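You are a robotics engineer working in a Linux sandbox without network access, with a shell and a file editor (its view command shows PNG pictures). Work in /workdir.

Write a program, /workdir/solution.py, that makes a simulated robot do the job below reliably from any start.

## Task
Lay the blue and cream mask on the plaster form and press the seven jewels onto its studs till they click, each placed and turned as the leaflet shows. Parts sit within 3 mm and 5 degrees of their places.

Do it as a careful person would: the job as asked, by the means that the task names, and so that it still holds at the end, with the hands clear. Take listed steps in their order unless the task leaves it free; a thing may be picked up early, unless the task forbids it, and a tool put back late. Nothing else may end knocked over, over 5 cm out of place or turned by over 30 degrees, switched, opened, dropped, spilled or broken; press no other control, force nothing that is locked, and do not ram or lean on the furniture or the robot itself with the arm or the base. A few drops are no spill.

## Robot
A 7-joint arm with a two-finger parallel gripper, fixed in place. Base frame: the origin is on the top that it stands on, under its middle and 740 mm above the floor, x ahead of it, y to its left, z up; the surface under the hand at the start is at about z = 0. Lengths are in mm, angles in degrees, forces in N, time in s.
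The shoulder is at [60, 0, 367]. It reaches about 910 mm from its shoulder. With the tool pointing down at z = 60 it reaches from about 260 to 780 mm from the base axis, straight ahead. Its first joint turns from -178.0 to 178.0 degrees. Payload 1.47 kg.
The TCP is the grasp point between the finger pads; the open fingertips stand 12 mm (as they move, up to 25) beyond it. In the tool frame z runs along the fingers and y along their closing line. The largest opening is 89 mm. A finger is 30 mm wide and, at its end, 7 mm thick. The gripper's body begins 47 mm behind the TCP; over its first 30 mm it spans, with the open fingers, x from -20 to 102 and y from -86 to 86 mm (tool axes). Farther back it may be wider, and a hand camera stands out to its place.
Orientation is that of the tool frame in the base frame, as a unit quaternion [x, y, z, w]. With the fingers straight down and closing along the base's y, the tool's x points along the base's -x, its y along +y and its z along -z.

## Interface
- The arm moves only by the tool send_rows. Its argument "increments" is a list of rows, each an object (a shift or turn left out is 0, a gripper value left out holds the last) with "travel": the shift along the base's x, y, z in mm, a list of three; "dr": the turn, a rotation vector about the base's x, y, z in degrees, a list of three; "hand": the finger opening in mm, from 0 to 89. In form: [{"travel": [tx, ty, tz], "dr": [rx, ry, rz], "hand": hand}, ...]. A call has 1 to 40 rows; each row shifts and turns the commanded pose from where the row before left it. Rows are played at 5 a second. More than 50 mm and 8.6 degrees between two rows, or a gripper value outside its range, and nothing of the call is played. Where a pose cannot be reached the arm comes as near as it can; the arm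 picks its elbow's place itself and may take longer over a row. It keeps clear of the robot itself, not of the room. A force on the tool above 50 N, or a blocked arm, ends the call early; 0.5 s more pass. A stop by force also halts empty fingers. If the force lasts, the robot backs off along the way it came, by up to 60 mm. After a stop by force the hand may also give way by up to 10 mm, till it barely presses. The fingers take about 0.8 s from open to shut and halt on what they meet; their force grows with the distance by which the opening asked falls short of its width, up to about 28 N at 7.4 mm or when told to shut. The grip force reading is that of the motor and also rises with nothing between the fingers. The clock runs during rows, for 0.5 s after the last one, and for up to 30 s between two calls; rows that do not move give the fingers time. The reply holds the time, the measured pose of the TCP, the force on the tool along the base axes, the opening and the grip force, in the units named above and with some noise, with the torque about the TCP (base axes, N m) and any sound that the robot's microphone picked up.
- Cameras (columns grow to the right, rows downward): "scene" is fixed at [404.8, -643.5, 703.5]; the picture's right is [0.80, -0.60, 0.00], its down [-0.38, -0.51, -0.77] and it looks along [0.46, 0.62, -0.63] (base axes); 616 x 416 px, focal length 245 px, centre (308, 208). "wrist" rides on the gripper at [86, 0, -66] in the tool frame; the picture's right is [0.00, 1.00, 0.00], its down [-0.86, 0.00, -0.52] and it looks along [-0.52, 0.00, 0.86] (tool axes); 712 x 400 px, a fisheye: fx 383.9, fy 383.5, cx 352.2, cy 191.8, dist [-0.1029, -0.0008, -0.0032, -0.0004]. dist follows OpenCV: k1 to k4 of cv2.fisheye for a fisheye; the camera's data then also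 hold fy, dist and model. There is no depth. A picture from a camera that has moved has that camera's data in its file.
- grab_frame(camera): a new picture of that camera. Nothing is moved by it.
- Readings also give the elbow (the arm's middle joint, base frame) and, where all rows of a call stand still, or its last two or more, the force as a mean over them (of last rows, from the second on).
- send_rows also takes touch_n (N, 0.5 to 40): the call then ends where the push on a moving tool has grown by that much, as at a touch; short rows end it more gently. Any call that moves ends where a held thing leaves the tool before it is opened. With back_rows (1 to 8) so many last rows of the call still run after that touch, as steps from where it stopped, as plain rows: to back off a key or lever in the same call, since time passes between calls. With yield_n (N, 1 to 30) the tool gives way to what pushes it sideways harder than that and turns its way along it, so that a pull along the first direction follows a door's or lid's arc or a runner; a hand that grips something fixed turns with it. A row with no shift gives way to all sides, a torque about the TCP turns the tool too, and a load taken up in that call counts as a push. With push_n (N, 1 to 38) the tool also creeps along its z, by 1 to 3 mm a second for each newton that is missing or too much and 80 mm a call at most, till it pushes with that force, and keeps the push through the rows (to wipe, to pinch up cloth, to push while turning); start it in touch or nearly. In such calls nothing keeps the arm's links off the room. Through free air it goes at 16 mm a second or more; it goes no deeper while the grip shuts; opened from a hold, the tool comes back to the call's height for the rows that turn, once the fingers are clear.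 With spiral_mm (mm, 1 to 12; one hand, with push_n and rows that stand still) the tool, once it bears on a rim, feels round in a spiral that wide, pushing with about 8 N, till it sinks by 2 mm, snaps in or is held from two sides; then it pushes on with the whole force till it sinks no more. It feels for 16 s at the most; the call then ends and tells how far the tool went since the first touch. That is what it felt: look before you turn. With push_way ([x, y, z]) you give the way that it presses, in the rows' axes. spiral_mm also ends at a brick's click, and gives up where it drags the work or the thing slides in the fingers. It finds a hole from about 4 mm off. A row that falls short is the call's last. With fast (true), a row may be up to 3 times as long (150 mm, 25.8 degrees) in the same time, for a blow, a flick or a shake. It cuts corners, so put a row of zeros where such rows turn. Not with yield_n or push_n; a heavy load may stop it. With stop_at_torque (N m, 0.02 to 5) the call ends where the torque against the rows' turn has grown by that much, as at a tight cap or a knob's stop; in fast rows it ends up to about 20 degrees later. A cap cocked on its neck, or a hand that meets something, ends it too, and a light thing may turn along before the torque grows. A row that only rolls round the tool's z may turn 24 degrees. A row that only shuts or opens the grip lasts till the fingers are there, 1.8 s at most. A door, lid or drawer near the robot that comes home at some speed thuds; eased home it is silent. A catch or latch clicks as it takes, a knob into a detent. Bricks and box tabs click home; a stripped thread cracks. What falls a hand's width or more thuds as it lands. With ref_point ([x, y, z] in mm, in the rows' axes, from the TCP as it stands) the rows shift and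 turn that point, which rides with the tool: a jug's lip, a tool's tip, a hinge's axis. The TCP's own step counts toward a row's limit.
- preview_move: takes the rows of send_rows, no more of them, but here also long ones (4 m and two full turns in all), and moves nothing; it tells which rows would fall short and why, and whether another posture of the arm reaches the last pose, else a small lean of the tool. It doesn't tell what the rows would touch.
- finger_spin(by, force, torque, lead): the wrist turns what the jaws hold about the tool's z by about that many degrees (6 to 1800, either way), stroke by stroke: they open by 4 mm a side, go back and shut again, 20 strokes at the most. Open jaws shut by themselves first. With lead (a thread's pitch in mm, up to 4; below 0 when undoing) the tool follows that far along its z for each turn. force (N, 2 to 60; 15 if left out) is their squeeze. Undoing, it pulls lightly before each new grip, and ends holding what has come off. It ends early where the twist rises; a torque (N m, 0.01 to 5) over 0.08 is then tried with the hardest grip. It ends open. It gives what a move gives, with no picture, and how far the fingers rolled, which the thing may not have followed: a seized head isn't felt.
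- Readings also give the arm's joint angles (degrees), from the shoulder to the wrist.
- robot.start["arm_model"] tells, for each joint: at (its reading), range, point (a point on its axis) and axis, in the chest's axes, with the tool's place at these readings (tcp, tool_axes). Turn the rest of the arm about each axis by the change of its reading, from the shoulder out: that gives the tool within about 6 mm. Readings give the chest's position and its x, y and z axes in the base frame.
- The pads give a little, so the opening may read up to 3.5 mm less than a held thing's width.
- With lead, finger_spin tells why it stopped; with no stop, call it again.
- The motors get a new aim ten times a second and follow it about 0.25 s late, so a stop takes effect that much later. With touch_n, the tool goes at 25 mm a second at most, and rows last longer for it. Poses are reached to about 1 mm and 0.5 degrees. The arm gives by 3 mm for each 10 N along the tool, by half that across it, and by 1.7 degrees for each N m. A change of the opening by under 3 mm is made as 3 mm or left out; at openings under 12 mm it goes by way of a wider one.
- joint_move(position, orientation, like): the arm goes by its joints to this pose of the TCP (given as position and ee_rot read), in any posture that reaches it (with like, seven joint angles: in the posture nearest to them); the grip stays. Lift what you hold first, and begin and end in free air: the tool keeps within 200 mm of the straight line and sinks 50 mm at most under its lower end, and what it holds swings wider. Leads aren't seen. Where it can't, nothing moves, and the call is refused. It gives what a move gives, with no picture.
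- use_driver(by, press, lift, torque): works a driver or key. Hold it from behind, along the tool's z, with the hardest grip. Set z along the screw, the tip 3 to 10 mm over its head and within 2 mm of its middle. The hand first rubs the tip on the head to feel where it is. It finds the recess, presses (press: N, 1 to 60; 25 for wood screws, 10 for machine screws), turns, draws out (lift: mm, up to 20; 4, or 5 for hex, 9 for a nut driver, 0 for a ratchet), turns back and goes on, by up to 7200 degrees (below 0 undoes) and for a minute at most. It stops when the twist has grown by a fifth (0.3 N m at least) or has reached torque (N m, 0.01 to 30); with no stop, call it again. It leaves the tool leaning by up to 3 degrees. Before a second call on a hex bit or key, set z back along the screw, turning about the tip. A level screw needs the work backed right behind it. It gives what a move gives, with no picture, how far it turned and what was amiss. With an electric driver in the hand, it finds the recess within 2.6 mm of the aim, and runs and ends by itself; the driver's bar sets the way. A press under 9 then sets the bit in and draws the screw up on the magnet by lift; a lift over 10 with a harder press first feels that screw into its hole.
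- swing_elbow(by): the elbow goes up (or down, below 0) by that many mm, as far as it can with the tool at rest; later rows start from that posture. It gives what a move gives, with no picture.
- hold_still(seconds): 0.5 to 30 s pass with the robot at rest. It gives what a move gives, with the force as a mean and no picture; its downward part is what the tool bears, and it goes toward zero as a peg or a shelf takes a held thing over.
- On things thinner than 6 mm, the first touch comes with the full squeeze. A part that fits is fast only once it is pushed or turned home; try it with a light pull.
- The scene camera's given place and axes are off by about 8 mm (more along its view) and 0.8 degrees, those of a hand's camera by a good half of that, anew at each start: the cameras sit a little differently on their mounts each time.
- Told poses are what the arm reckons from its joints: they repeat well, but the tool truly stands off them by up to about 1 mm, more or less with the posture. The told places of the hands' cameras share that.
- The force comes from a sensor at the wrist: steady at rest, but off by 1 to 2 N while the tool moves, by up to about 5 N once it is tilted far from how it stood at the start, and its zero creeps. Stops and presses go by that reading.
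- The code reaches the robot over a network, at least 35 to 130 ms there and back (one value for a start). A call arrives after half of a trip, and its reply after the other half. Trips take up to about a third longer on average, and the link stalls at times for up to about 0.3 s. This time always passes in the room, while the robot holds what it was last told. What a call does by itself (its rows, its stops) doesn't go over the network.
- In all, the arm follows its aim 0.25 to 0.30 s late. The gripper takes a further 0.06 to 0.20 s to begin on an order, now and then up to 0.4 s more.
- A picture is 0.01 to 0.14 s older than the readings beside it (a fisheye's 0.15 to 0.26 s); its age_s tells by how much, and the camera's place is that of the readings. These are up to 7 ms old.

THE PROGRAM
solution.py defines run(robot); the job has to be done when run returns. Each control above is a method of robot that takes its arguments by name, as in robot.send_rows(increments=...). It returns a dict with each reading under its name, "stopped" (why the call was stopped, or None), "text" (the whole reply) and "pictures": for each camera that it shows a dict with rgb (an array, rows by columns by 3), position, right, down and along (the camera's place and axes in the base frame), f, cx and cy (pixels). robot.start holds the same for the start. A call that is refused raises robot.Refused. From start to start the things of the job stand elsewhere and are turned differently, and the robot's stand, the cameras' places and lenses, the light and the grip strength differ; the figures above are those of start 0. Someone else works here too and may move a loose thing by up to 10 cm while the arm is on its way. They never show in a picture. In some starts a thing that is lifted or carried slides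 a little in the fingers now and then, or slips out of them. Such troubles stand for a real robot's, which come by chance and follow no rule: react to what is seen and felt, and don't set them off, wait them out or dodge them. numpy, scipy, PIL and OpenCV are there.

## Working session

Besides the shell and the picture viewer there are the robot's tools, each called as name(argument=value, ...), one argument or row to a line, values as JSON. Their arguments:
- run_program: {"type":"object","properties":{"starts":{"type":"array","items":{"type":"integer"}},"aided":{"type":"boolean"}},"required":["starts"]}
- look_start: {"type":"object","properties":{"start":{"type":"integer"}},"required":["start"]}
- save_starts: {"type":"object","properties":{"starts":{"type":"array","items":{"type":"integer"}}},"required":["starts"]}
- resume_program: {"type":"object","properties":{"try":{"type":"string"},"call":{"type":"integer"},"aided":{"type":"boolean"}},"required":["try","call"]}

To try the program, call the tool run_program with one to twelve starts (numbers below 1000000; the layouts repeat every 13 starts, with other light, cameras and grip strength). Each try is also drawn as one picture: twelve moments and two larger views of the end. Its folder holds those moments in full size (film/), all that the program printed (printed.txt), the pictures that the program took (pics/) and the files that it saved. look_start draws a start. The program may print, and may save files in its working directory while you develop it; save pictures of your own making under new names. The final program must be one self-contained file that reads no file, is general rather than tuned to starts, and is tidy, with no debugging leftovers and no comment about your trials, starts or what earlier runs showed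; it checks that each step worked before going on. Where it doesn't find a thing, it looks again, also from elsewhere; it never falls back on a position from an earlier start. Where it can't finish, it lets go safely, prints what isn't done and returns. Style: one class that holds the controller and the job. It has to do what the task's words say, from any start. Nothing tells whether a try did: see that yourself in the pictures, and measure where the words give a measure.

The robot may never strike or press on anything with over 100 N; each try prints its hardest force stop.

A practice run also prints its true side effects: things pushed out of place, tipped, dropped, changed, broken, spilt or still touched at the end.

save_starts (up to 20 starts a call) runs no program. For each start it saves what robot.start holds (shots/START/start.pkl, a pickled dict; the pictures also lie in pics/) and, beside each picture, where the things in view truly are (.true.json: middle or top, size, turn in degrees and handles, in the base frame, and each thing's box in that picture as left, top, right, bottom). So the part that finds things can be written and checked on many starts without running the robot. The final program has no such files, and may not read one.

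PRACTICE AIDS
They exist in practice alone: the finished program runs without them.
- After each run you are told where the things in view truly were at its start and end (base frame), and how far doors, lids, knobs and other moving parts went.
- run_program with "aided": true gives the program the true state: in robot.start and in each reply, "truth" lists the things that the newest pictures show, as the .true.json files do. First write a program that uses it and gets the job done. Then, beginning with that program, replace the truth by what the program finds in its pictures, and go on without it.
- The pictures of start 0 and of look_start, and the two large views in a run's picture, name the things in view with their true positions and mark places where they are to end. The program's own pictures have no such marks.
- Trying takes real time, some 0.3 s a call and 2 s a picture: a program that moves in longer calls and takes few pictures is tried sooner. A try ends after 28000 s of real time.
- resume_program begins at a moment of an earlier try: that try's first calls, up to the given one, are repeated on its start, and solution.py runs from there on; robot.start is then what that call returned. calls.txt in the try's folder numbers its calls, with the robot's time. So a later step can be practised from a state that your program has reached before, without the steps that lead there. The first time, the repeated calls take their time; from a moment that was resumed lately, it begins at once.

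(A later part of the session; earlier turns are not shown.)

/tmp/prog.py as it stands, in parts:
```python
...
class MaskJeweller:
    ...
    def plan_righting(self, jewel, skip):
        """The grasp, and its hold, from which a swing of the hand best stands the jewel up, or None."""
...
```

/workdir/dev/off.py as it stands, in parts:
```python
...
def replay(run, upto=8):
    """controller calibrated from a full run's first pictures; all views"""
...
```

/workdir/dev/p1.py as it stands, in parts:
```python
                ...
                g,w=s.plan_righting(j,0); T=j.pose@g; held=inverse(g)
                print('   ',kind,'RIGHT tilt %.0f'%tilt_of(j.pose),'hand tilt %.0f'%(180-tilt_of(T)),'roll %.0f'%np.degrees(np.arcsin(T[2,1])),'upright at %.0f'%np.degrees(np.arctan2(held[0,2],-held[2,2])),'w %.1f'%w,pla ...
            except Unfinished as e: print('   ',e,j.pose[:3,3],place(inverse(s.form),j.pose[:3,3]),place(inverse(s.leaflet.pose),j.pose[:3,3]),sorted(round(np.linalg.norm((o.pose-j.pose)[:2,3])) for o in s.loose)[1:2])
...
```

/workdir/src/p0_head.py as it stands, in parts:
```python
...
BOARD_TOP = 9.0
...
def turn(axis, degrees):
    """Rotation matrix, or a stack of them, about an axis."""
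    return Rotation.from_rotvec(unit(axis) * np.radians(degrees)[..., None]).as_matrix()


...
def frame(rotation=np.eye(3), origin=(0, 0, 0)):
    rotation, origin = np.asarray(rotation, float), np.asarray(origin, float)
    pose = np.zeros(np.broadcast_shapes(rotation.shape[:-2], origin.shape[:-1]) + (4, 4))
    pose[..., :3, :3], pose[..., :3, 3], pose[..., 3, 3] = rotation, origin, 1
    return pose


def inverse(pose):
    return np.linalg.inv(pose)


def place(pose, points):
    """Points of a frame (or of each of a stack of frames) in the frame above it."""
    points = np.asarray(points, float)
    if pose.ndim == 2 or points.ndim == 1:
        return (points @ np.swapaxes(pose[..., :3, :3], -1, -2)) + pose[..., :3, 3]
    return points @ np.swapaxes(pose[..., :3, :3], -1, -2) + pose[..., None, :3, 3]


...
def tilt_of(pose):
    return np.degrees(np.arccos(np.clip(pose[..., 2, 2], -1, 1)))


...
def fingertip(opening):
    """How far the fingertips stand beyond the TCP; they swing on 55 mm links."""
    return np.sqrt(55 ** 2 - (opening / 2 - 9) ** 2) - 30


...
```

```bash
cd /workdir && cat src/p7_set.py; cat dev/tools.py dev/full.py dev/mk.sh dev/mkr.sh dev/y4.py
```

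```text
    # ------------------------------------------------------------------ standing a jewel up

    def come_over(self, jewel, grasp, opening):
        """Stand off a tool pose in a jewel's frame; the jewel's pose as seen from there, or None."""
        if not self.hover(jewel.pose @ grasp, opening):
            return None
        firm = np.r_[0.01, 0.01, 10, np.full(3, 10 if tilt_of(jewel.pose) < UPRIGHT else 0.2)]
        seen = self.fit_jewel([self.snap()], jewel.kind, jewel.pose, firm)
        self.seen = seen.share, gap_between(seen.pose, jewel.pose)
        return seen.pose if seen.share > 0.12 and gap_between(seen.pose, jewel.pose)[0] < 4 else None

    def take_jewel(self, jewel, grasp, hold):
        """Take a jewel by a grasp in its own frame; what is held, with its pose in the tool's frame, or None."""
        seen = self.come_over(jewel, grasp, hold.wide)
        if seen is None or not self.take(seen @ grasp, hold):
            jewel.doubt, self.misses = ROUGH, self.misses + 1
            return None
        self.misses = 0
        self.forget(jewel)
        pose = inverse(self.tool) @ seen
        pose[1, 3] = inverse(grasp)[1, 3]
        self.load = place(pose, jewel_corners(jewel.kind)[::3])
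        return SimpleNamespace(kind=jewel.kind, pose=pose, hold=hold)

    def lose_sight_of(self, kind, pose):
        """Note a jewel that was let go about there, to be looked for."""
        self.load = None
        self.loose.append(SimpleNamespace(kind=kind, pose=frame(origin=[*pose[:2, 3], BOARD_TOP]), doubt=ROUGH))

    def plan_righting(self, jewel, skip):
        """The grasp, and its hold, from which a swing of the hand best stands the jewel up, or None."""
        headings, widths, middles, skews = pinches(jewel.kind)
        way, pitch, aside, depth = lattice(np.flatnonzero(skews < 16), np.arange(-176, 180, 8),
                                           np.arange(-12, 13, 3), (-1, 0.5, 2, 3.5, 5, 7)).T
        way = way.astype(int)
        grasps = pinch_poses(hand_turn(headings[way], pitch), np.c_[middles[way], 0 * pitch + CUP_MIDDLE],
                             widths[way], aside, depth)
        wall = np.linspace(-0.9, 0.9, 5)[:, None, None] * CUP_MIDDLE * grasps[:, 2, :3]
        cover = np.minimum(depth - wall[..., 2], 15 - np.abs(aside + wall[..., 0])).max(0)
        at_edge = np.array([[0], [1]])
        swing = np.clip(pitch - at_edge * np.sign(pitch) * TIPS_OFF, *SWING)
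        poses, left, lean = jewel.pose @ grasps, np.abs(pitch - swing), np.radians(swing)
        fall = (depth * np.cos(lean) + (15 - aside * np.sign(lean)) * np.abs(np.sin(lean))
                - np.interp(left, (0, 40), (2.5, 7)) - at_edge * BOARD_TOP)
        below = np.max(-np.sign(pitch)[:, None] * (turn(Z, headings)[:, :2, 0] @ outline(jewel.kind).T)[way], 1)
        cost = ((letting_go_cost(left, fall, at_edge) + at_edge * (below - 9) / 6).min(0) + (180 - tilt_of(poses)) / 60
                + skews[way] / 6 + widths[way] / 10 + np.maximum(6 - cover, 0) / 1.5 + np.abs(poses[:, 2, 1]) * 3
                + np.abs(aside) / 30)
        corners = place(poses, lattice((-15, 15), (-12, 12), (fingertip(18),)))
        order = np.argsort(cost)
        order = order[((poses[:, 2, 2] < -0.45) & (corners[..., 2].min(1) > jewel.level + 1) & (cover > 2)
                       & (np.abs(poses[:, 2, 1]) < (0.25 if tilt_of(jewel.pose) > 60 else 1)))[order]]
        found = []
        for batch in np.array_split(order, len(order) // 150 + 1):
            for width in np.unique(np.round(widths[way[batch]] / 3) * 3):
                some = batch[np.round(widths[way[batch]] / 3) * 3 == width]
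                found += list(some[self.room_to_reach(poses[some], (width + JEWEL_PLAY, width), 1.2, [jewel]) > 0])
            if len(found) > skip:
                break
        if not found:
            return None
        best = sorted(found, key=lambda index: cost[index])[min(skip, len(found) - 1)]
        return grasps[best], jewel_hold(widths[way[best]], 3.5)

    def roomiest(self, spots):
        """Those of the spots with most room for the hand and in easiest reach, the best first."""
        ring = spots[:, None, None] + np.arange(10, 91, 10)[:, None, None] * (turn(Z, np.arange(0, 360, 15)) @ X) + 8 * Z
        blocked = (self.distance(ring) < 4) | (self.distance(ring + 70 * Z) < 4)
        room = 10 * np.cumprod(~blocked.any(-1), 1).sum(1)
        span = np.linalg.norm((spots - SHOULDER)[:, :2], axis=1)
        merit = room - 0.3 * np.maximum(np.abs(span - 480) - 80, 0) - 0.04 * np.linalg.norm(spots - self.tool[:3, 3], axis=1)
        return np.argsort(-merit)[:np.sum(room >= 30)]

    def poses_over_board(self, held, upright):
        """Tool poses, with their costs, that hold a jewel nearly upright over free places of the board."""
        dips = np.clip(upright, *SWING) - np.sign(upright) * np.array([0, 6, 12, 20, 30, 45])
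        spots = place(self.board, lattice(np.arange(-360, 361, 20), np.arange(-90, 91, 20), (BOARD_TOP,)))
        spots = spots[self.roomiest(spots)[:60:3]]
        rank, side, dip = lattice(np.arange(len(spots)), np.arange(-150, 151, 30), dips).T
        spots = spots[rank.astype(int)]
        poses = frame(hand_turn(azimuth(spots - SHOULDER) + side, dip))
        poses, fall = self.lowered(shifted(poses, spots - place(poses @ held.pose, JEWEL_MIDDLE)), held)
        return poses, letting_go_cost(tilt_of(poses @ held.pose), fall, False) + rank / 8 + np.abs(side) / 240

    def poses_over_edge(self, held, upright):
        """Tool poses, with their costs, from which a jewel on its side tips off the board's edge, socket first."""
        dips = np.clip(upright - np.sign(upright) * TIPS_OFF, *SWING) - np.sign(upright) * np.array([0, 6, 14])
        rim = finer(BOARD_HALF * [[1, 1], [-1, 1], [-1, -1], [1, -1]], 20)
        rim = rim[np.max(BOARD_HALF - np.abs(rim), 1) > 25]
        spots = place(self.board, rim @ [X, Y] + BOARD_TOP * Z)
        inward = -np.trunc(rim / BOARD_HALF * 1.001) @ self.board[:3, :2].T
        order = self.roomiest(spots)
        rank, dip = lattice(np.arange(len(order)), dips).T
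        choice = order[rank.astype(int)]
        poses = frame(hand_turn(azimuth(inward[choice]) - azimuth(hand_turn(0, dip) @ held.pose[:3, 2]), dip))
        middles = spots[choice] - OVERHANG * inward[choice]
        poses, fall = self.lowered(shifted(poses, middles - place(poses @ held.pose, JEWEL_MIDDLE)), held)
        return poses, letting_go_cost(tilt_of(poses @ held.pose), fall, True) + rank / 40

    def lowered(self, poses, held):
        """The poses lowered till the jewel or the hand nearly touches, and how far the jewel would fall."""
        def room_below(points, room):
            points = place(poses, points)
            return (points[..., 2] - room - BOARD_TOP * (self.off_board(points) < room)).min(1)

        points, room = hand_shape(held.hold.width)
        jewel = room_below(place(held.pose, jewel_skin(held.kind, 1.5)[0]), FRINGE + 0.3)
        way = np.minimum(jewel, room_below(points, room + 1.3))
        return shifted(poses, -way[:, None] * Z), jewel - way

    def plan_letting_go(self, held):
        """Tool poses, the best first, where the held jewel can be let go low so that it ends upright."""
        upright = np.degrees(np.arctan2(-held.pose[0, 2], -held.pose[2, 2]))
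        poses, costs = map(np.concatenate, zip(self.poses_over_board(held, upright), self.poses_over_edge(held, upright)))
        for batch in np.array_split(poses[np.argsort(costs)], 12):
            yield from batch[self.room_to_reach(batch, (held.hold.wide, held.hold.width), 0.5) > 0]

    def put_down(self, held):
        """Let the held jewel go at a free place."""
        goal = self.bring(held.hold, np.reshape(list(islice(self.plan_letting_go(held), 0, 120, 4)), (-1, 4, 4)), 25)
        if self.holds(held.hold):
            if goal is None:
                raise Unfinished(f"there is no room to put the {held.kind} jewel down")
            on_board = inverse(self.board) @ goal
            self.measure_board([self.snap(), *self.overview], (10, 5, 3))
            if self.glide(self.board @ on_board, 4.0, touch_n=6):
                self.settle_at(self.board @ on_board)
        self.lose_sight_of(held.kind, self.tool @ held.pose)
        self.before_release(held.kind, held.pose)
        self.release(held.hold.wide)

    def before_release(self, kind, held):
        pass

    def plan_toppling(self, jewel):
        """Tool poses along which the shut fingers tip a jewel over toward its socket, or None."""
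        ahead, middle = -unit(jewel.pose[:3, 2] * [1, 1, 0]), place(jewel.pose, JEWEL_MIDDLE)
        corners = place(jewel.pose, jewel_corners(jewel.kind))
        foot = np.r_[middle[:2], jewel.level] + (np.min((corners - middle) @ ahead) - FINGER) * ahead
        track = foot + TOPPLING @ [ahead, (corners[:, 2].max() - jewel.level) * Z]
        for aside, side in lattice((0, -7, 7), (90, 270)):
            poses = frame(hand_turn(azimuth(ahead) + side), track) @ frame(origin=(aside, 0, -fingertip(0)))
            if np.all(self.room_to_reach(poses, (0,), 1.0, [jewel]) > 0):
                return poses
        return None

    def topple(self, jewel, poses):
        """Push a jewel that lies on its side over."""
        seen = self.come_over(jewel, inverse(jewel.pose) @ poses[0], 0.0)
        if seen is not None:
            poses = shifted(poses, place(seen, JEWEL_MIDDLE) - place(jewel.pose, JEWEL_MIDDLE))
            self.glide(poses[0] @ frame(origin=-15 * Z), 10.0)
            if self.glide(poses[0], 4.0, touch_n=5):
                self.settle_at(poses[0])
                self.play(self.rows_through(poses[1:], 2.0), touch_n=6)
            self.back_off()
        self.forget(jewel)
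        self.lose_sight_of(jewel.kind, jewel.pose)

    def stand_up(self, jewel):
        """Take a jewel that is tipped or hard to reach and put it down in the open, or push it over."""
        grip = self.plan_righting(jewel, 4 * (self.misses // 2))
        push = self.plan_toppling(jewel) if 60 < tilt_of(jewel.pose) < 160 else None
        if push is not None and (grip is None or self.misses % 3 == 2):
            self.topple(jewel, push)
            self.misses += 1
        elif grip is not None:
            held = self.take_jewel(jewel, *grip)
            if held is not None:
                self.glide(shifted(self.tool, 25 * Z), 6.0)
                self.put_down(held)
        else:
            jewel.doubt = ROUGH

    # ------------------------------------------------------------------ setting a jewel

    def plan_setting(self, jewel, boss):
        """A grasp from above that suits both the jewel's place and its stud's, or None."""
        headings, widths, middles, skews = pinches(jewel.kind)
        square = np.flatnonzero((skews < 2) & (widths < widths.min() + 0.5) & (headings % 15 == 0))
        way, aside, height = lattice(square, (0, -3, 3, -6, 6, -9, 9), (2.5, 3.3, 4.2)).T
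        way, width = way.astype(int), widths[square].mean()
        grasps = pinch_poses(hand_turn(headings[way]), np.c_[middles[way], height], widths[way], aside, 0.0)
        taking = self.room_to_reach(jewel.pose @ grasps, (width + JEWEL_PLAY, width), 1.5, [jewel])
        setting = self.room_to_reach(self.mask @ frame(origin=BOSSES[boss]) @ grasps, (width + STUD_PLAY, width), -1.5)
        spin = wrapped(headings[way][None, :] - headings[way][:, None])
        alike = ((spin % (SAME_AFTER[jewel.kind] or 15) == 0) & (aside[:, None] == aside) & (height[:, None] == height))
        inward = [np.abs(wrapped(azimuth(poses[:, :3, 0]) - azimuth(poses[:, :3, 3] - SHOULDER))) / 300
                  for poses in (jewel.pose @ grasps, self.mask @ grasps)]
        merit = ((np.minimum(taking - height, 0) - inward[0])[:, None]
                 + 2 * np.minimum(setting, 2) - inward[1] - np.abs(aside) / 4 - 0.7 * height)
        first, last = np.unravel_index(np.argmax(np.where(alike, merit, -np.inf)), merit.shape)
        if not alike[first, last] or not np.isfinite(merit[first, last]):
            return None
        return SimpleNamespace(grasp=grasps[first], hold=jewel_hold(width, 1.6), spin=frame(turn(Z, -spin[first, last])))

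    def slide(self, first, second, held):
        """How far, in mm across the line of sight, the held jewel has moved between two pictures."""
        inside = np.zeros(first.seen.shape, np.float32)
        corners = self.project(first, place(first.tool @ held.pose, jewel_corners(held.kind)))
        cv2.fillConvexPoly(inside, cv2.convexHull(corners.astype(np.int32)), 1)
        pixels = np.argwhere(cv2.erode(inside, np.ones((5, 5))) * first.seen > 0)[:, ::-1]
        shifts = lattice(np.arange(-8, 9), np.arange(-20, 21))
        before, after = (self.colour(view, held.kind) - self.colour(view, "gold") for view in (first, second))
        unlike = ((sample(after, pixels + shifts[:, None]) - sample(before, pixels)) ** 2).mean(1)
        span = np.linalg.norm(place(held.pose, JEWEL_MIDDLE) - LENS)
        self.match = shifts[np.argmin(unlike)], unlike.min(), unlike[len(shifts) // 2]
        return np.linalg.norm(shifts[np.argmin(unlike)]) * span / first.focus[0]

    def press(self):
        """Press along the fingers, giving way sideways, till the click comes; then ease off."""
        steps = []
        for force in PRESSES:
            self.play([{}] * 8, push_n=force, yield_n=1)
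            if self.clicked:
                break
            steps.append(force)
        for force in (*steps[::-1], 3):
            self.play([{}] * 5, push_n=force, yield_n=1)

    def push_home(self, home):
        """Feel the socket onto the stud and press; home is the tool's pose once the jewel sits."""
        start, self.clicked = home @ frame(origin=-(STUD_HEIGHT + 2.5) * Z), False
        self.glide(start, 3.0)
        self.settle_at(start)
        self.glide(home @ frame(origin=2 * Z), 1.0, touch_n=5)
        self.press()
        return self.clicked

    def mount_jewel(self, jewel, boss, plan):
        """Take an upright jewel and press it onto its stud; true if it got as far as the mask."""
        held = self.take_jewel(jewel, plan.grasp, plan.hold)
        if held is None:
            return False
        first, on_stud = self.snap(), frame(origin=BOSSES[boss]) @ inverse(held.pose @ plan.spin)
        self.glide(shifted(self.tool, 25 * Z), 6.0)
        arrived = self.bring(held.hold, self.mask @ on_stud, 14) is not None
        if arrived:
            view = self.snap()
            mask = self.measure_mask([view], self.mask, 20 * LEVEL)
            if mask is not None and self.slide(first, view, held) < 1.2 and self.push_home(mask @ on_stud):
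                self.set[boss] = held.kind
                self.release(held.hold.width + STUD_PLAY)
                return True
        if self.holds(held.hold):
            self.back_off(25)
            self.put_down(held)
        else:
            self.lose_sight_of(held.kind, self.tool @ held.pose)
        return arrived

    def misfit(self, views, boss):
        """How far, in mm and degrees, a set jewel is seen to sit from its place; None if it is not there."""
        kind, seat = self.set[boss], self.mask @ frame(origin=BOSSES[boss])
        view = max(views, key=lambda view: unit(place(inverse(seat), self.eye(view)))[2]
                   + self.visible(view, place(seat, jewel_corners(kind))).mean())
        seen = self.fit_jewel([view], kind, seat, np.array([0.1, 0.1, 10, 10, 10, 0.02]))
        self.shares.append(seen.share)
        if seen.share < 0.17:
            return None
        off = inverse(seat) @ self.trace_rim(view, kind, seen.pose)
        return np.linalg.norm(off[:3, 3]), abs(azimuth(off[:3, 0])) * bool(SAME_AFTER[kind])

    def inspect(self):
        """Check the mask and the jewels on it; a jewel that is gone is to be set again."""
        views = self.lay_mask()
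        self.shares = []
        self.misfits = {boss: self.misfit(views, boss) for boss in self.set}
        for boss in [boss for boss, misfit in self.misfits.items() if misfit is None]:
            self.lose_sight_of(self.set.pop(boss), self.mask @ frame(origin=BOSSES[boss]))

    def set_jewel(self, kind, boss):
        """Do the next thing that brings a jewel of that kind onto its stud."""
        jewel = self.find_jewel(kind)
        ready = jewel.kind == kind and tilt_of(jewel.pose) < UPRIGHT and self.misses % 4 < 2
        plan = self.plan_setting(jewel, boss) if ready else None
        if plan is None:
            self.stand_up(jewel)
        elif self.mount_jewel(jewel, boss, plan):
            self.inspect()

    # ------------------------------------------------------------------ the job

    def work(self):
        self.survey()
        self.study_all()
        self.lay_mask()
        attempts = [0] * len(BOSSES)
        while len(self.set) < len(LEAFLET):
            kind, boss = next(step for step in LEAFLET if step[1] not in self.set)
            if attempts[boss] == 20:
                raise Unfinished(f"the next {kind} jewel could not be brought onto its stud")
            self.set_jewel(kind, boss)
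            attempts[boss] += 1

    def withdraw(self):
        """Set down whatever is still held and take the hand well clear of the work."""
        if self.load is not None:
            self.glide(shifted(self.tool, -self.tool[2, 3] * Z), 5.0, touch_n=4)
            self.release(min(self.opening + JEWEL_PLAY, WIDE_OPEN))
        self.glide(shifted(self.tool, max(180 - self.tool[2, 3], 0) * Z))

    def run(self):
        try:
            self.work()
        except (Unfinished, self.robot.Refused) as trouble:
            print(f"Stopped: {trouble}.")
        self.withdraw()
        faults = [] if self.laid else ["the mask is not on the form"]
        for kind, boss in LEAFLET:
            if boss not in self.set:
                faults.append(f"a {kind} jewel is not on its stud")
            elif np.any(np.greater(self.misfits.get(boss, (0, 0)), TOLERANCE)):
                faults.append(f"a {kind} jewel sits askew")
        print(f"Not done: {'; '.join(faults)}." if faults else "Done: the mask is on the form with all seven jewels.")


import pickle, json, time, copy
np.set_printoptions(suppress=True, linewidth=170, precision=2)


class Dev(MaskJeweller):
    def __init__(s, robot):
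        s.log = []; s.known = {}; s.tag = ''; s.things = []
        super().__init__(robot)

    def note(s, reply):
        if reply.get('truth'): s.learn(reply['truth'])
        return super().note(reply)

    def learn(s, truth):
        things = truth['things'] if isinstance(truth, dict) else truth
        s.things = things

    def shot(s, name):
        s.note(s.robot.hold_still(seconds=0.5))
        o = s.robot.grab_frame(camera='wrist')
        if o.get('truth'): s.learn(o['truth'])
        s.log.append(dict(name=name, pic=o['pictures']['wrist'], truth=o.get('truth'), tool=s.tool, opening=s.opening))

    def view_of(s, shot):
        if s.log is not None:
            s.log.append(dict(name=s.tag, pic=shot, tool=s.tool, opening=s.opening, truth=s.things, t=s.reply['time'], joints=s.joints, state=copy.deepcopy({k: getattr(s, k) for k in ('mount', 'calibrated', 'white', 'board', 'form', 'mask', 'leaflet', 'loose', 'set')})))
        return super().view_of(shot)

    def find(s, word):
        return [t for t in s.things if word in t['name']]

    def say(s, tag):
        r = s.reply
        print(tag, 't', r['time'], 'pos', r['position'], 'F', r['contact_force'], 'T', r['ft_torque'], 'w', r['gripper_width'], r['gripper_force'],
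              'stop', r['stopped'], {k: v for k, v in r.items() if 'sound' in k or 'hear' in k})

    def view(s, target, heading, dip, dist):
        R = hand_turn(heading, dip)
        return frame(R, np.asarray(target, float) - R @ (LENS + SIGHT * dist))

    def save(s):
        pickle.dump(s.log, open('log.pkl', 'wb'))

    def load_truth(s, T):
        for t in T:
            if 'board' in t['name']: s.board = frame(turn(Z, t['yaw']), [*t['centre'][:2], 0])
            if 'leaflet' in t['name']: s.leaflet = SimpleNamespace(pose=frame(turn(Z, t['yaw']), [*t['centre'][:2], 0]) @ frame(origin=[0, -96, 0]), half=210)
            if 'form' in t['name']: s.form = frame(turn(Z, t['yaw']), [*t['centre'][:2], 9.3])
            if 'mask' in t['name']: s.mask = frame(turn(Z, t['yaw']), [*t['centre'][:2], 9.3])
            if t['name'].endswith('jewel'):
                k = t['name'].split()[0]; p = frame(turn(Z, t['yaw']), [*t['centre'][:2], t['foot_top_z'][0] + .3])
                if k == 'red': p = p @ frame(np.eye(3), [0, -4.5, 0])
                s.loose.append(SimpleNamespace(kind=k, pose=p, doubt=1, tilt=t['tilt']))


_out = open('trace.txt', 'w')
def _say(*a): print(*a, file=_out, flush=True)

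def _trace(name, fmt):
    base = getattr(MaskJeweller, name)
    def wrap(s, *a, **k):
        s.tag = name if name in ('study', 'find_mask', 'find_form', 'carry_mask', 'mount_jewel', 'stand_up', 'look_round') else s.tag
        out = base(s, *a, **k)
        try:
            text = fmt(s, out, *a, **k)
            if text is not None: _say('[%d|%d] %s' % (s.calls, len(s.log), name), text)
        except Exception as e: _say(name, 'fmt failed', repr(e))
        return out
    setattr(Dev, name, wrap)

def _p(T): return '%s yaw %.1f tilt %.1f' % (T[:3, 3].round(1), azimuth(T[:3, 0]), tilt_of(T)) if T is not None else None
def _rel(a, b):
    d = inverse(a) @ b
    return '%s %s' % (d[:3, 3].round(1), turn_vector(d[:3, :3]).round(1))
def _true(s, word, at, r=40):
    T = sorted([t for t in s.things if word in t['name'] and np.linalg.norm(t['centre'] - at) < r], key=lambda t: np.linalg.norm(t['centre'] - at))[:1]
    return ''.join('{%s %s y%.0f t%d}' % (t['name'][:6], np.int32(t['centre']), t['yaw'], t['tilt']) for t in T)
_trace('find_form', lambda s, o: _p(s.form) + _true(s, 'form', s.form[:3, 3]))
_trace('find_mask', lambda s, o, *a: _p(s.mask) + _true(s, 'mask', s.mask[:3, 3]) + ' %.2f' % s.agreement)
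_trace('follow_form', lambda s, o, *a: 'rel seat ' + _rel(s.mask_seat(), s.mask))
_trace('identify', lambda s, o, v, m: '%s %s share %.2f views %d' % (o.kind, _p(o.pose), o.share, len(v)) + _true(s, 'jewel', place(o.pose, JEWEL_MIDDLE), 15))
_trace('look_round', lambda s, o, a: (a, len(o)))
_trace('tow_mask', lambda s, o, *a: '%s %s' % (o, _p(s.mask)))
_trace('take', lambda s, o, g, w: '%s want %.1f got %.1f' % (o, w.width, getattr(s, 'closed', -1)))
_trace('take_jewel', lambda s, o, j, g, w: None if o is not None else 'FAILED %s' % (getattr(s, 'seen', None),))
_trace('travel', lambda s, o, g, *a: None if o is not None else 'FAILED %s %s' % (_p(np.reshape(g, (-1, 4, 4))[0]), s.reply['stopped']))
_trace('play', lambda s, o, r, **k: None if o or k.get('touch_n') == 5 and len(r) > 7 else 'stopped: %s' % s.reply['stopped'])
_trace('measure_mask', lambda s, o, v, p, *a: 'NONE %.2f' % s.agreement if o is None else ('moved ' + _rel(p, o) + ' %.2f' % s.agreement if len(v) == 1 else None))
_trace('plan_righting', lambda s, o, j, k: 'NONE' if o is None else '%s tilt %.0f hand %.0f pitch %.0f' % (j.kind, tilt_of(j.pose), 180 - tilt_of(j.pose @ o[0]), np.degrees(np.arctan2(-o[0][2, 0], -o[0][2, 2]))))
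def _before(s, kind, held):
    s.let_go = (round(float(tilt_of(s.tool @ held))), round(float(place(s.tool @ held, jewel_corners(kind))[:, 2].min() - BOARD_TOP), 1), round(float(s.off_board(place(s.tool @ held, JEWEL_MIDDLE))), 1))
    _say('   let go at tilt, fall, off', s.let_go, _p(s.tool @ held), 'hand %.0f' % (180 - tilt_of(s.tool)))
_trace('topple', lambda s, o, j, p: '%s tilt %.0f' % (j.kind, tilt_of(j.pose)))
Dev.before_release = _before
_trace('inspect', lambda s, o: ' '.join('%d:%s' % (b, 'GONE' if m is None else '%.1f/%.1f' % m) for b, m in s.misfits.items()) + ' least share %.2f' % min(s.shares + [1]))
def _held(view_index, s, kind):
    l = s.log[view_index]
    T = [t for t in l['truth'] if kind in t['name'] and np.linalg.norm(t['centre'] - l['tool'][:3, 3]) < 90]
    T = sorted(T, key=lambda t: np.linalg.norm(t['centre'] - l['tool'][:3, 3]))[:1]
    return ''.join('%s y%.0f t%d' % (place(inverse(l['tool']), t['centre']).round(1), wrapped(t['yaw'] - azimuth(l['tool'][:3, 0])), t['tilt']) for t in T)
_trace('slide', lambda s, o, a, b, h: '%.1f' % o + ' %s > %s' % (_held(-2, s, h.kind), _held(-1, s, h.kind)))
_trace('carry_mask', lambda s, o, *a: 'width %.0f height %.0f form agreement %.2f' % (a[1].width, a[2], getattr(s, 'form_agreement', -1)))
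_trace('straighten', lambda s, o: '')

def _press(s):
    say = lambda: '%s F%s' % ((inverse(s.home) @ s.tool)[:3, 3].round(1), np.round(s.reply['contact_force']))
    a = say(); out = MaskJeweller.press(s)
    _say('[%d] press' % s.calls, s.clicked, a, '->', say(), turn_vector((inverse(s.home) @ s.tool)[:3, :3]).round(1), 'click at', s.click_force)
    return out
Dev.press = _press
def _home(s, home):
    s.home = home
    return MaskJeweller.push_home(s, home)
Dev.push_home = _home

class Counted:
    def __init__(c, robot, s): c.robot, c.s = robot, s
    def __getattr__(c, name):
        f = getattr(c.robot, name)
        if name in ('start', 'Refused'): return f
        def call(**k):
            c.s.calls += 1
            try: r = f(**k)
            except c.robot.Refused as e: _say('[%d] REFUSED' % c.s.calls, name, str(e)[:150]); c.s.calls -= 1; raise
            if r.get('heard'):
                c.s.click_force = k.get('push_n')
                if r['heard'] != 'snap': _say('[%d] HEARD' % c.s.calls, r['heard'])
            return r
        return call


def run(robot):
    s = Dev(robot); s.calls = 0; s.click_force = None; s.robot = Counted(robot, s)
    try:
        s.run()
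    finally:
        s.save()
#!/bin/bash
# usage: mk.sh script [layout]
cd /workdir
cat src/p*.py dev/tools.py > solution.py
if [ -n "$2" ]; then python3 -c "
import json
print('\nTRUTH =',json.load(open('dev/truth.json'))['$2'])" >> solution.py; fi
cat dev/$1.py >> solution.py
python3 -c "import ast;ast.parse(open('solution.py').read())"
#!/bin/bash
# usage: mkr.sh script run logindex  (script runs after dev/full.py's tracing, with the controller's state of that picture)
cd /workdir
cat src/p*.py dev/tools.py dev/full.py > solution.py
python3 dev/state.py $2 $3 >> solution.py
cat >> solution.py <<'F'

def begin(robot):
    s = Dev(robot); s.calls = 0; s.click_force = None; s.robot = Counted(robot, s)
    for k, v in STATE.items(): setattr(s, k, v)
    return s
F
cat dev/$1.py >> solution.py
python3 -c "import ast;ast.parse(open('solution.py').read())"

class Short(list):
    def append(l, x): list.append(l, {'name': x['name']})

def true_tilt(s, j):
    T = sorted([t for t in s.things if 'jewel' in t['name'][-6:]], key=lambda t: np.linalg.norm(t['centre'] - place(j.pose, JEWEL_MIDDLE)))
    return T[0]['tilt'] if T else -1

def mess(s, j, rng):
    headings, widths, middles, skews = pinches(j.kind)
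    for _ in range(60):
        way = rng.choice(np.flatnonzero((skews < 3)))
        g = pinch_poses(hand_turn(headings[[way]], 33), np.c_[middles[[way]], [4.0]], widths[[way]], np.array([13.0]), 1.0)[0]
        hold = jewel_hold(widths[way], 3)
        if s.room_to_reach((j.pose @ g)[None], (hold.wide, hold.width), 0.8, [j])[0] > 0: break
    else:
        return s.stand_up(j)
    held = s.take_jewel(j, g, hold)
    if held is None: return
    held = held.pose
    s.glide(shifted(s.tool, 25 * Z), 6.0)
    spots = place(s.board, lattice(np.arange(-360, 361, 20), np.arange(-90, 91, 20), (BOARD_TOP,)))
    spot = spots[s.roomiest(spots)[0]]
    for _ in range(40):
        p = frame(hand_turn(azimuth(spot - SHOULDER) + rng.uniform(-150, 150), rng.uniform(-70, -55)))
        p = shifted(p, spot + 30 * Z - place(p @ held, JEWEL_MIDDLE))
        while s.clearance(p, hold.wide) < 1.5: p = shifted(p, Z)
        if p[2, 3] < 70 and s.workable(p[None], hold.wide, 1.0)[0] and s.travel(p) is not None: break
    s.lose_sight_of(j.kind, s.tool @ held); s.release(hold.wide)

def run(robot):
    s = begin(robot); s.log = Short(); rng = np.random.default_rng(SEED)
    s.overview = s.cover_board()
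    s.study_all()
    others = []
    for kind in KINDS:
        s.study_all()
        mine = min([j for j in s.loose if j.kind == kind], key=lambda j: tilt_of(j.pose))
        others = [j for j in s.loose if j is not mine]
        line, rounds = '', 0
        for step in range(STEPS):
            s.study_all()
            cand = [j for j in s.loose if all(j is not o for o in others)]
            if not cand:
                s.loose += s.unknown_spots(s.look_round(0)); line += ' LOST'; continue
            j = cand[0]; t = tilt_of(j.pose)
            line += ' %d' % true_tilt(s, j) + ('(%s%d)' % (j.kind[0], t) if abs(t - true_tilt(s, j)) > 10 or j.kind != kind else '') + ('T' if j.level == 0 else '')
            try:
                if t < UPRIGHT:
                    mess(s, j, rng); line += ' |'; rounds += 1; continue
                poses = s.plan_toppling(j) if 60 < t < 100 and (rounds % 3 == 2) and kind == "purple" else None
                if poses is not None:
                    s.topple(j, poses); line += ' C'
                else:
                    s.let_go = None; s.stand_up(j); line += ' A(%d,%.0f,%.0f)' % s.let_go if s.let_go else ' c' if j.doubt != ROUGH else ' miss'
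            except Unfinished as e:
                line += ' ' + str(e); break
        print(kind, line)
SEED, STEPS, KINDS = 3, 24, ('red', 'green', 'red', 'purple', 'orange')
```

resume_program(
  try="023_start8",
  call=84,
  aided=true,
)

```text
start 8: the program ran to its end; ended at 5986 s after 3317 calls; force stops 0; side effects: none; picture: runs/029_start8/film.png
truly, at the start (base frame, mm): plaster face form middle [429.0, -44.0, 37.0], turned 121.0 degrees; blue and cream mask middle [267.0, 103.0, 32.0], turned -37.0 degrees; red teardrop jewel middle [713.0, -304.0, 16.0], turned -141.0 degrees; green pointed jewel middle [593.0, -401.0, 8.0], turned 109.0 degrees; green pointed jewel middle [759.0, -125.0, 8.0], turned -64.0 degrees; purple round jewel middle [402.0, -187.0, 11.0], turned 8.0 degrees; purple round jewel middle [565.0, -141.0, 16.0], turned 22.0 degrees; orange square jewel middle [635.0, -231.0, 16.0], turned -97.0 degrees; orange square jewel middle [518.0, -329.0, 8.0], turned 18.0 degrees
truly, at the end (base frame, mm): plaster face form middle [429.0, -44.0, 37.0], turned 121.0 degrees; blue and cream mask middle [266.0, 103.0, 32.0], turned -37.0 degrees; red teardrop jewel middle [504.0, -214.0, 16.0], turned 46.0 degrees; green pointed jewel middle [617.0, -98.0, 16.0], turned -23.0 degrees; green pointed jewel middle [759.0, -125.0, 8.0], turned -64.0 degrees; purple round jewel middle [402.0, -187.0, 11.0], turned 8.0 degrees; purple round jewel middle [594.0, -341.0, 19.0], turned 103.0 degrees; orange square jewel middle [513.0, -181.0, 16.0], turned -142.0 degrees; orange square jewel middle [518.0, -329.0, 8.0], turned 18.0 degrees; jewel project board middle [459.0, -51.0, 5.0], turned -43.0 degrees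; jewel leaflet middle [705.0, 96.0, 133.0], turned -43.0 degrees
red  0 | LOST 90 c 180 A(81,0,3) 0T | 90 A(33,-1,-40) 0 | 90 A(32,-0,-41) 0 | LOST 0 | 180 A(81,-0,4) 102T A(74,-1,4) 0T | 126 A(74,-1,2) 0T | 153 A(81,-2,3) 0T | 90 A(33,-0,-40) 0 | 90 A(33,0,-40) 0 | 90 A(33,-1,-40) 0 |
green  90T A(33,1,-40) 0 | 90 A(33,1,-39) 0 | 90 A(33,-0,-40) 0 | 90 A(33,0,-40) 0 | 90 A(33,-0,-41) 0 | 90 A(34,-0,-40) 0 | 0 | 90T A(74,-2,3) 165T A(90,3,3) 90T A(74,-1,3) 90T A(74,-2,3) 0T | 0T | 0 | 90 A(33,-0,-39) 0 | 171 miss 180(g168) miss
red  180 A(74,3,3) 0T | 0T | 126 A(74,-1,2) 126T c 164T A(151,63,8) LOST 0 | 90 A(33,-0,-41) 0 | 90 c 0 | 90 A(33,-0,-40) 0 | 180 miss 180 A(138,71,-27) LOST 0 | 180 A(74,83,2) 180T A(82,-1,3) 0T | 90 A(33,-1,-40) 0 | 90 c
purple  0 | 90 A(25,1,-120) 0 | 141(p179) A(74,2,2) 0T | 90 A(33,-0,-39) 0 | 0 | 0 | 90 A(25,0,-120) 0 | 0 | 180 A(74,2,3) 0T | 0 | 90 A(25,1,-40) 0 | 90 C 180 A(82,1,3) 90 C 0T | LOST 180 A(97,-0,3) 0T |
orange  0 | 149(o179) A(74,4,3) 174T A(103,75,0) LOST 90 A(33,-0,-101) 0 | 90 A(33,-1,-99) 0 | 0 | 90 A(33,-0,-100) 0 | 90 A(33,-0,-100) 0 | 180 A(74,2,3) 90T A(74,-1,4) 0T | 90 A(33,-0,-121) 0 | 180 A(74,3,2) 0T | 0T | 0 | LOST 180 miss
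```

```bash
cd /workdir && grep -n -B6 -A3 -E "let go at tilt, fall, off \([0-9]+, [0-9][0-9]\." runs/029_start8/trace.txt | cut -c1-200; grep -c . runs/029_start8/trace.txt; grep -E "REFUSED|FAILED|stopped|HEARD|take False" runs/029_start8/trace.txt | cut -c1-220
```

```text
228-[1514|236] topple red tilt 126
229-[1523|239] identify red [ 458.9 -243.4   13.6] yaw 61.9 tilt 172.0 share 0.90 views 3{red te [ 463 -244    7] y60 t164}
230-[1523|239] plan_righting red tilt 172 hand 35 pitch -152
231-[1535|240] take True want 30.0 got 29.6
232-[1537|240] play stopped: stopped in row 9: the held thing left the tool; the commanded pose is now the measured one
233-[1537|240] travel FAILED [ 446.7 -258.1   53.6] yaw 47.0 tilt 117.0 stopped in row 9: the held thing left the tool; the commanded pose is now the measured one
234:   let go at tilt, fall, off (151, 63.1, 7.8) [ 454.8 -239.6   86.9] yaw 100.4 tilt 151.1 hand 44
235-[1552|244] look_round (0, 3)
236-[1557|245] straighten 
237-[1563|247] identify red [ 557.1 -195.8    8.4] yaw -96.7 tilt 0.8 share 0.76 views 3{red te [ 561 -197   16] y-96 t0}
--
267-[1777|281] identify red [ 507.8 -247.3   21.9] yaw 43.6 tilt 176.7 share 0.83 views 3{red te [ 511 -250   16] y43 t180}
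268-[1777|281] plan_righting red tilt 177 hand 39 pitch -144
269-[1779|281] straighten 
270-[1789|282] take True want 21.0 got 20.8
271-[1791|282] play stopped: stopped in row 9: the held thing left the tool; the commanded pose is now the measured one
272-[1791|282] travel FAILED [ 465.9 -272.1   51. ] yaw 47.2 tilt 117.0 stopped in row 9: the held thing left the tool; the commanded pose is now the measured one
273:   let go at tilt, fall, off (138, 71.1, -27.1) [ 504.5 -238.6   94.5] yaw 76.9 tilt 137.8 hand 47
274-[1806|286] look_round (0, 3)
275-[1815|289] identify red [ 611.2 -171.7    8.2] yaw -96.2 tilt 0.6 share 0.75 views 3{red te [ 615 -172   16] y-95 t0}
276-[1825|290] take True want 20.9 got 20.8
--
279-[1841|293] plan_righting red tilt 179 hand 43 pitch -136
280-[1843|293] straighten 
281-[1853|294] take True want 20.9 got 20.8
282-[1855] HEARD thud
283-[1855|294] play stopped: stopped in row 27: the held thing left the tool; the commanded pose is now the measured one
284-[1855|294] travel FAILED [ 465.6 -271.6   51.2] yaw 47.6 tilt 117.9 stopped in row 27: the held thing left the tool; the commanded pose is now the measured one
285:   let go at tilt, fall, off (74, 83.3, 2.4) [ 479.2 -257.9  103.6] yaw 141.3 tilt 73.9 hand 62
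286-[1867|297] identify red [ 450.8 -248.9   13. ] yaw 176.0 tilt 179.5 share 0.95 views 3{red te [ 452 -246    7] y177 t180}
287-[1867|297] plan_righting red tilt 180 hand 60 pitch 120
288-[1877|298] take True want 21.0 got 20.8
--
400-[2723|432] identify orange [ 506.5 -285.1   13.5] yaw -41.8 tilt 179.3 share 0.95 views 3{orange [ 508 -285    7] y47 t174}
401-[2723|432] plan_righting orange tilt 179 hand 36 pitch -144
402-[2725|432] straighten 
403-[2735|433] take True want 16.0 got 16.4
404-[2737|433] play stopped: stopped in row 19: the held thing left the tool; the commanded pose is now the measured one
405-[2737|433] travel FAILED [ 494.9 -298.9   51. ] yaw 46.9 tilt 117.0 stopped in row 19: the held thing left the tool; the commanded pose is now the measured one
406:   let go at tilt, fall, off (103, 75.1, 0.4) [ 507.  -281.5   95.2] yaw 95.0 tilt 102.9 hand 54
407-[2748|435] straighten 
408-[2754|437] look_round (0, 3)
409-[2763|440] identify orange [ 580.8 -169.4   16.7] yaw 17.4 tilt 92.5 share 0.86 views 3{orange [ 584 -177   17] y-74 t90}
490
[25|4] play stopped: stopped in row 15: the held thing left the tool; the commanded pose is now the measured one
[25|4] travel FAILED [ 533.2 -210.8   41.6] yaw -105.7 tilt 122.0 stopped in row 15: the held thing left the tool; the commanded pose is now the measured one
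[338] REFUSED joint_move it found no way there; nothing moved
[338] REFUSED joint_move it found no way there; nothing moved
[338] REFUSED joint_move it found no way there; nothing moved
[338] REFUSED joint_move it found no way there; nothing moved
[338] REFUSED joint_move it found no way there; nothing moved
[338] REFUSED joint_move it found no way there; nothing moved
[338] REFUSED joint_move it found no way there; nothing moved
[338] REFUSED joint_move it found no way there; nothing moved
[338] REFUSED joint_move it found no way there; nothing moved
[338] REFUSED joint_move it found no way there; nothing moved
[1216|188] play stopped: stopped in row 6: the force on the tool changed by as much as was asked; the commanded pose now lies on the row's line, as far along as the tool got
[1217|188] take False want 28.0 got 27.6
[1217|188] take_jewel FAILED (np.float64(0.859681031071911), (np.float64(1.2016273700046134), np.float64(0.0002544651379440529)))
[1363|210] take False want 28.0 got 0.0
[1363|210] take_jewel FAILED (np.float64(0.5283165989884924), (np.float64(3.759026269998775), np.float64(0.7020173520977)))
[1389|214] take False want 27.0 got 0.0
[1389|214] take_jewel FAILED (np.float64(0.7312646104084978), (np.float64(2.9898788675311745), np.float64(1.7476274581367983)))
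[1417|219] play stopped: stopped in row 7: the force on the tool changed by as much as was asked; the commanded pose now lies on the row's line, as far along as the tool got
[1436|223] play stopped: stopped in row 6: the force on the tool changed by as much as was asked; the commanded pose now lies on the row's line, as far along as the tool got
[1437|223] take False want 21.0 got 20.8
[1437|223] take_jewel FAILED (np.float64(0.4423512792830997), (np.float64(1.8852748576050111), np.float64(0.0007679717957773905)))
[1537|240] play stopped: stopped in row 9: the held thing left the tool; the commanded pose is now the measured one
[1537|240] travel FAILED [ 446.7 -258.1   53.6] yaw 47.0 tilt 117.0 stopped in row 9: the held thing left the tool; the commanded pose is now the measured one
[1768|278] take_jewel FAILED (np.float64(0.42335591951335466), (np.float64(4.063817207143835), np.float64(1.1219199000123945)))
[1791|282] play stopped: stopped in row 9: the held thing left the tool; the commanded pose is now the measured one
[1791|282] travel FAILED [ 465.9 -272.1   51. ] yaw 47.2 tilt 117.0 stopped in row 9: the held thing left the tool; the commanded pose is now the measured one
[1855] HEARD thud
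[1855|294] play stopped: stopped in row 27: the held thing left the tool; the commanded pose is now the measured one
[1855|294] travel FAILED [ 465.6 -271.6   51.2] yaw 47.6 tilt 117.9 stopped in row 27: the held thing left the tool; the commanded pose is now the measured one
[2498|394] play stopped: stopped in row 14: the force on the tool changed by as much as was asked; the commanded pose now lies on the row's line, as far along as the tool got
[2737|433] play stopped: stopped in row 19: the held thing left the tool; the commanded pose is now the measured one
[2737|433] travel FAILED [ 494.9 -298.9   51. ] yaw 46.9 tilt 117.0 stopped in row 19: the held thing left the tool; the commanded pose is now the measured one
[2868|455] play stopped: stopped in row 4: the held thing left the tool; the commanded pose is now the measured one
[2868|455] travel FAILED [ 618.5 -212.    41.1] yaw -109.4 tilt 123.0 stopped in row 4: the held thing left the tool; the commanded pose is now the measured one
[3225|509] take_jewel FAILED (np.float64(0.8175298432446351), (np.float64(4.007077830330482), np.float64(6.923869707559015e-05)))
[3250|513] play stopped: stopped in row 20: the held thing left the tool; the commanded pose is now the measured one
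[3250|513] travel FAILED [ 615.9 -211.    39. ] yaw -106.4 tilt 119.8 stopped in row 20: the held thing left the tool; the commanded pose is now the measured one
[3277] HEARD thud
[3277|517] play stopped: stopped in row 26: the held thing left the tool; the commanded pose is now the measured one
[3277|517] travel FAILED [ 584.  -236.5   42. ] yaw 4.6 tilt 123.6 stopped in row 26: the held thing left the tool; the commanded pose is now the measured one
[3307|525] take_jewel FAILED (np.float64(0.6215429519002948), (np.float64(32.66203646266012), np.float64(0.791859887840176)))
```

```bash
cd /workdir && cat dev/off.py | head -70; cat dev/y5.py; grep -n -B3 -A1 "\[338\] REFUSED" runs/029_start8/trace.txt | head -8 | cut -c1-200
```

```text
"""offline: load the program's parts with a fake robot"""
import pickle, glob, json, numpy as np, cv2
np.set_printoptions(suppress=True, linewidth=190, precision=2)
src = ''.join(open(f).read() for f in sorted(glob.glob('/workdir/src/p*.py'))) + open('/workdir/dev/tools.py').read()
open('/tmp/prog.py', 'w').write(src)
import sys; sys.path.insert(0, '/tmp')
from prog import *
from dev.u import grid, up, load
TR = json.load(open('/workdir/dev/truth.json'))
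def fake(n=0):
    return Dev(SimpleNamespace(start=pickle.load(open(f'/workdir/shots/{n}/start.pkl', 'rb'))))
RUNS = ['016_start13', '016_start1', '015_start2', '016_start16', '016_start17', '016_start18', '016_start6', '016_start7', '015_start8', '016_start22', '016_start23', '015_start24', '016_start12']
def data(run, mount=True):
    """(controller, list of views with .name/.truth); board, white and the cached mount are set"""
    import os
    n = int(run.split('start')[1]); s = fake(n % 13); s.log = None; L = load(run); V = []
    f = f'/workdir/dev/cache/{run}.pkl'; C = pickle.load(open(f, 'rb')) if os.path.exists(f) else {}
    if mount and 'mount' in C: s.mount, s.calibrated = C['mount'], True
    for l in L:
        s.tool, s.opening = l['tool'], l['opening']; v = s.view_of(l['pic']); v.name = l['name']; v.truth = l['truth']; V.append(v)
    s.overview = [v for v in V if v.name == 'over'][-3:]
    if 'white' in C:
        s.white, s.board = C['white'], C['board']
        if mount:
            for k in ('form', 'mask', 'leaflet'): setattr(s, k, C.get(k))
    else:
        s.place_board(s.overview); cache(run, white=s.white, board=s.board)
    s.T = TR[str(n % 13)]
    return s, V
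def cache(run, **k):
    import os
    os.makedirs('/workdir/dev/cache', exist_ok=True); f = f'/workdir/dev/cache/{run}.pkl'
    C = pickle.load(open(f, 'rb')) if os.path.exists(f) else {}; C.update(k); pickle.dump(C, open(f, 'wb'))
def tpose(t): return frame(turn(Z, t['yaw']), [*t['centre'][:2], t['foot_top_z'][0]])
def show(ims, n, name='a'): cv2.imwrite(f'/workdir/pics/{name}.png', grid([np.clip(i, 0, 255).astype(np.uint8)[..., ::-1] for i in ims], n))
PAL = dict(board=(60, 90, 90), pale=(230, 230, 230), wood=(150, 120, 110), blue=(0, 60, 255), gold=(255, 255, 0), orange=(255, 120, 0), red=(255, 0, 0), green=(0, 200, 0), purple=(170, 0, 255))
def paint(s, v): return sum(s.colour(v, k)[..., None] * np.float32(c) for k, c in PAL.items())
def overlay(s, v, k, p, h=40, f=3, img=None):
    u = s.project(v, place(p, JEWEL_MIDDLE)); u = np.round(u)
    im = up(cv2.getRectSubPix(np.float32(v.rgb if img is None else img), (2 * h + 1, 2 * h + 1), tuple(map(float, u))), f).clip(0, 255).astype(np.uint8).copy()
    e = outline(k); eye = place(inverse(p), s.eye(v))
    def px(P): return np.round(((s.project(v, place(p, P)) - u + h + .5) * f - .5) * 16).astype(np.int32)
    C = jewel_corners(k)
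    cv2.polylines(im, [cv2.convexHull(px(C))], True, (255, 255, 255), 1, cv2.LINE_AA, 4)
    cv2.polylines(im, [cv2.convexHull(px(C[C[:, 2] >= STONE_RINGS[0][1]]))], True, (0, 255, 255), 1, cv2.LINE_AA, 4)
    return im
def replay(run, upto=8):
    """controller calibrated from a full run's first pictures; all views"""
    n = int(run.split('start')[1]); s = fake(n % 13); s.log = None; L = load(run); V = []
    for l in L:
        s.tool, s.opening = l['tool'], l['opening']
        if 'state' in l:
            s.mount, s.calibrated, s.white = l['state']['mount'], l['state']['calibrated'], l['state']['white']
        v = SimpleNamespace(l=l); V.append(v)
    def get(i):
        l = L[i]; s.tool, s.opening = l['tool'], l['opening']
        for k, x in l.get('state', {}).items(): setattr(s, k, x)
        v = s.view_of(l['pic']); v.truth = l['truth']; v.name = l['name']; return v
    return s, get, L
def dots(s, v, P, f=2, col=(255, 0, 0), im=None):
    im = up(v.rgb, f).clip(0, 255).astype(np.uint8).copy() if im is None else im
    for u in s.project(v, P): cv2.circle(im, tuple(np.round(((u + .5) * f - .5) * 16).astype(int)), 20, col, -1, cv2.LINE_AA, 4)
    return im
def from_files(s, run, upto, count, opening=28.0):
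    """views rebuilt from the pictures that the tool saved, the last ones before a call"""
    from PIL import Image
    F = sorted(glob.glob(f'/workdir/runs/{run}/pics/*_wrist.json'), key=lambda f: int(f.split('/')[-1].split('_')[0]))
    F = [f for f in F if int(f.split('/')[-1].split('_')[0]) <= upto][-count:]; V = []
    for f in F:
        d = json.load(open(f)); d['rgb'] = np.array(Image.open(f[:-4] + 'png').convert('RGB'))

def run(robot):
    s = begin(robot)
    print(_p(s.tool), s.joints, s.opening, s.arm.ranges.T, s.postures(s.tool[None]), s.elbow_astray())
    pickle.dump((s.tool, s.joints), open('at.pkl', 'wb'))
    here = s.tool[:3, 3]; outward = (here - SHOULDER) * [1, 1, 0]
    spot = SHOULDER + unit(outward) * np.clip(np.linalg.norm(outward), 330, 430) + max(here[2], 300) * Z
    side = np.clip(wrapped(azimuth(s.tool[:3, 0]) - azimuth(outward)), -120, 120)
    pose = frame(hand_turn(azimuth(outward) + side), spot)
    print(side, s.postures(pose[None]))
    try:
        s.note(s.robot.joint_move(position=spot.tolist(), orientation=Rotation.from_matrix(pose[:3, :3]).as_quat().tolist(), like=s.postures(pose[None])[0][0].tolist()))
        print(s.joints)
    except robot.Refused as e: print('refused', e)
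46-[325|55] identify red [ 474.2 -261.5   12. ] yaw 126.2 tilt 101.6 share 0.78 views 3{red te [ 481 -257   14] y126 t102}
47-[325|55] plan_righting red tilt 102 hand 14 pitch 88
48-[335|56] take True want 21.0 got 20.8
49:[338] REFUSED joint_move it found no way there; nothing moved
50:[338] REFUSED joint_move it found no way there; nothing moved
51:[338] REFUSED joint_move it found no way there; nothing moved
52:[338] REFUSED joint_move it found no way there; nothing moved
53:[338] REFUSED joint_move it found no way there; nothing moved
```

```bash
cd /workdir && ls runs/029_start8; sed -n 415,430p runs/029_start8/calls.txt | cut -c1-260; grep -c joint_move runs/029_start8/calls.txt; sed -n 56,66p runs/029_start8/trace.txt | cut -c1-200
```

```text
calls.txt
film
film.png
pics
printed.txt
solution.py
trace.txt
415 748.8 s send_rows
416 749.6 s send_rows
417 750.4 s send_rows
418 751.6 s send_rows
419 752.7 s hold_still
420 754.3 s send_rows
421 757.4 s send_rows
422 761.1 s send_rows
423 762.2 s hold_still
424 762.3 s grab_frame
425 764.4 s send_rows
426 765.2 s send_rows
427 766.0 s send_rows
428 766.8 s send_rows
429 768.0 s send_rows
430 769.0 s hold_still
114
[338] REFUSED joint_move it found no way there; nothing moved
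[338] REFUSED joint_move it found no way there; nothing moved
[338] REFUSED joint_move it found no way there; nothing moved
[337|56] straighten 
   let go at tilt, fall, off (74, -1.4, 3.8) [ 478.1 -258.9   19. ] yaw 135.1 tilt 74.0 hand 14
[352|58] straighten 
[358|60] identify red [ 462.9 -271.    -0.8] yaw 131.8 tilt 0.2 share 0.76 views 3{red te [ 462 -274    7] y132 t0}
[368|61] take True want 20.9 got 20.8
[382|64] identify red [ 517.9 -226.    20.3] yaw -116.0 tilt 125.4 share 0.77 views 3{red te [ 518 -232   16] y-114 t126}
[382|64] plan_righting red tilt 125 hand 8 pitch -128
[394|65] take True want 28.5 got 28.4
```

```bash
cd /workdir && cat > dev/z1.py <<'E'
from dev.off import *
s,get,L=replay('023_start8'); get(14)
s.loose=[]
for kind,pose in (('red',frame(turn(Z,43.6)@turn(X,180),[507.8,-247.3,22.9])),('orange',frame(turn(Z,-41.8)@turn(X,180),[506.5,-285.1,14])),('red',frame(turn(Z,176)@turn(X,180),[450.8,-248.9,14])),
   ('green',frame(turn(Z,10)@turn(X,90),[507.8,-207.3,17.5])),('purple',frame(turn(Z,10)@turn(X,90),[507.8,-207.3,18.5])),('green',frame(turn(Z,10)@turn(X,180),[507.8,-207.3,23]))):
    j=SimpleNamespace(kind=kind,pose=pose,level=BOARD_TOP if pose[2,3]>15 else 0,doubt=1); s.loose=[j]
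    g,h=s.plan_righting(j,0)
    c=place(inverse(g),[0,0,4.]); ax=inverse(g)[:3,2]
    print(kind,'width',round(h.width,1),'cup middle in tool',c,'tip',round(fingertip(h.width),1),'axis',ax,'hand tilt',180-tilt_of(pose@g))
E
dev/py dev/z1.py
```

```text
red width 21.0 cup middle in tool [ 3.96 -0.53 23.55] tip 25.0 axis [0.69 0.   0.72] hand tilt 43.999999999969674
orange width 16.0 cup middle in tool [ 3.    0.   22.99] tip 25.0 axis [ 0.59 -0.    0.81] hand tilt 35.99999999996396
red width 21.0 cup middle in tool [ 4.08 -0.53 22.2 ] tip 25.0 axis [ 0.59 -0.    0.81] hand tilt 35.99999999997769
green width 28.0 cup middle in tool [-12.    -0.    19.77] tip 24.8 axis [ 1.   -0.   -0.03] hand tilt 1.9999999999977547
purple width 19.0 cup middle in tool [-12.  -0.  18.] tip 25.0 axis [ 1.   -0.   -0.03] hand tilt 1.9999999999977547
green width 17.0 cup middle in tool [ 6.   0.  21.5] tip 25.0 axis [ 0.69 -0.    0.72] hand tilt 44.000000000136
```

```bash
cd /workdir && sed -i 's|np.maximum(6 - cover, 0) / 1.5|np.maximum(7 - cover, 0) / 1.2|' src/p7_set.py && dev/py dev/z1.py && dev/mk.sh full
```

```text
red width 21.0 cup middle in tool [ 9.96 -0.53 19.05] tip 25.0 axis [0.69 0.   0.72] hand tilt 43.999999999969674
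orange width 16.0 cup middle in tool [-9.    0.   19.99] tip 25.0 axis [-0.87 -0.    0.5 ] hand tilt 59.99999999993999
red width 21.0 cup middle in tool [-9.67  0.53 18.83] tip 25.0 axis [-0.87  0.    0.5 ] hand tilt 59.99999999995373
green width 28.0 cup middle in tool [-12.    -0.    19.77] tip 24.8 axis [ 1.   -0.   -0.03] hand tilt 1.9999999999977547
purple width 19.0 cup middle in tool [-12.  -0.  18.] tip 25.0 axis [ 1.   -0.   -0.03] hand tilt 1.9999999999977547
green width 17.0 cup middle in tool [ 6.   0.  21.5] tip 25.0 axis [ 0.69 -0.    0.72] hand tilt 44.000000000136
```

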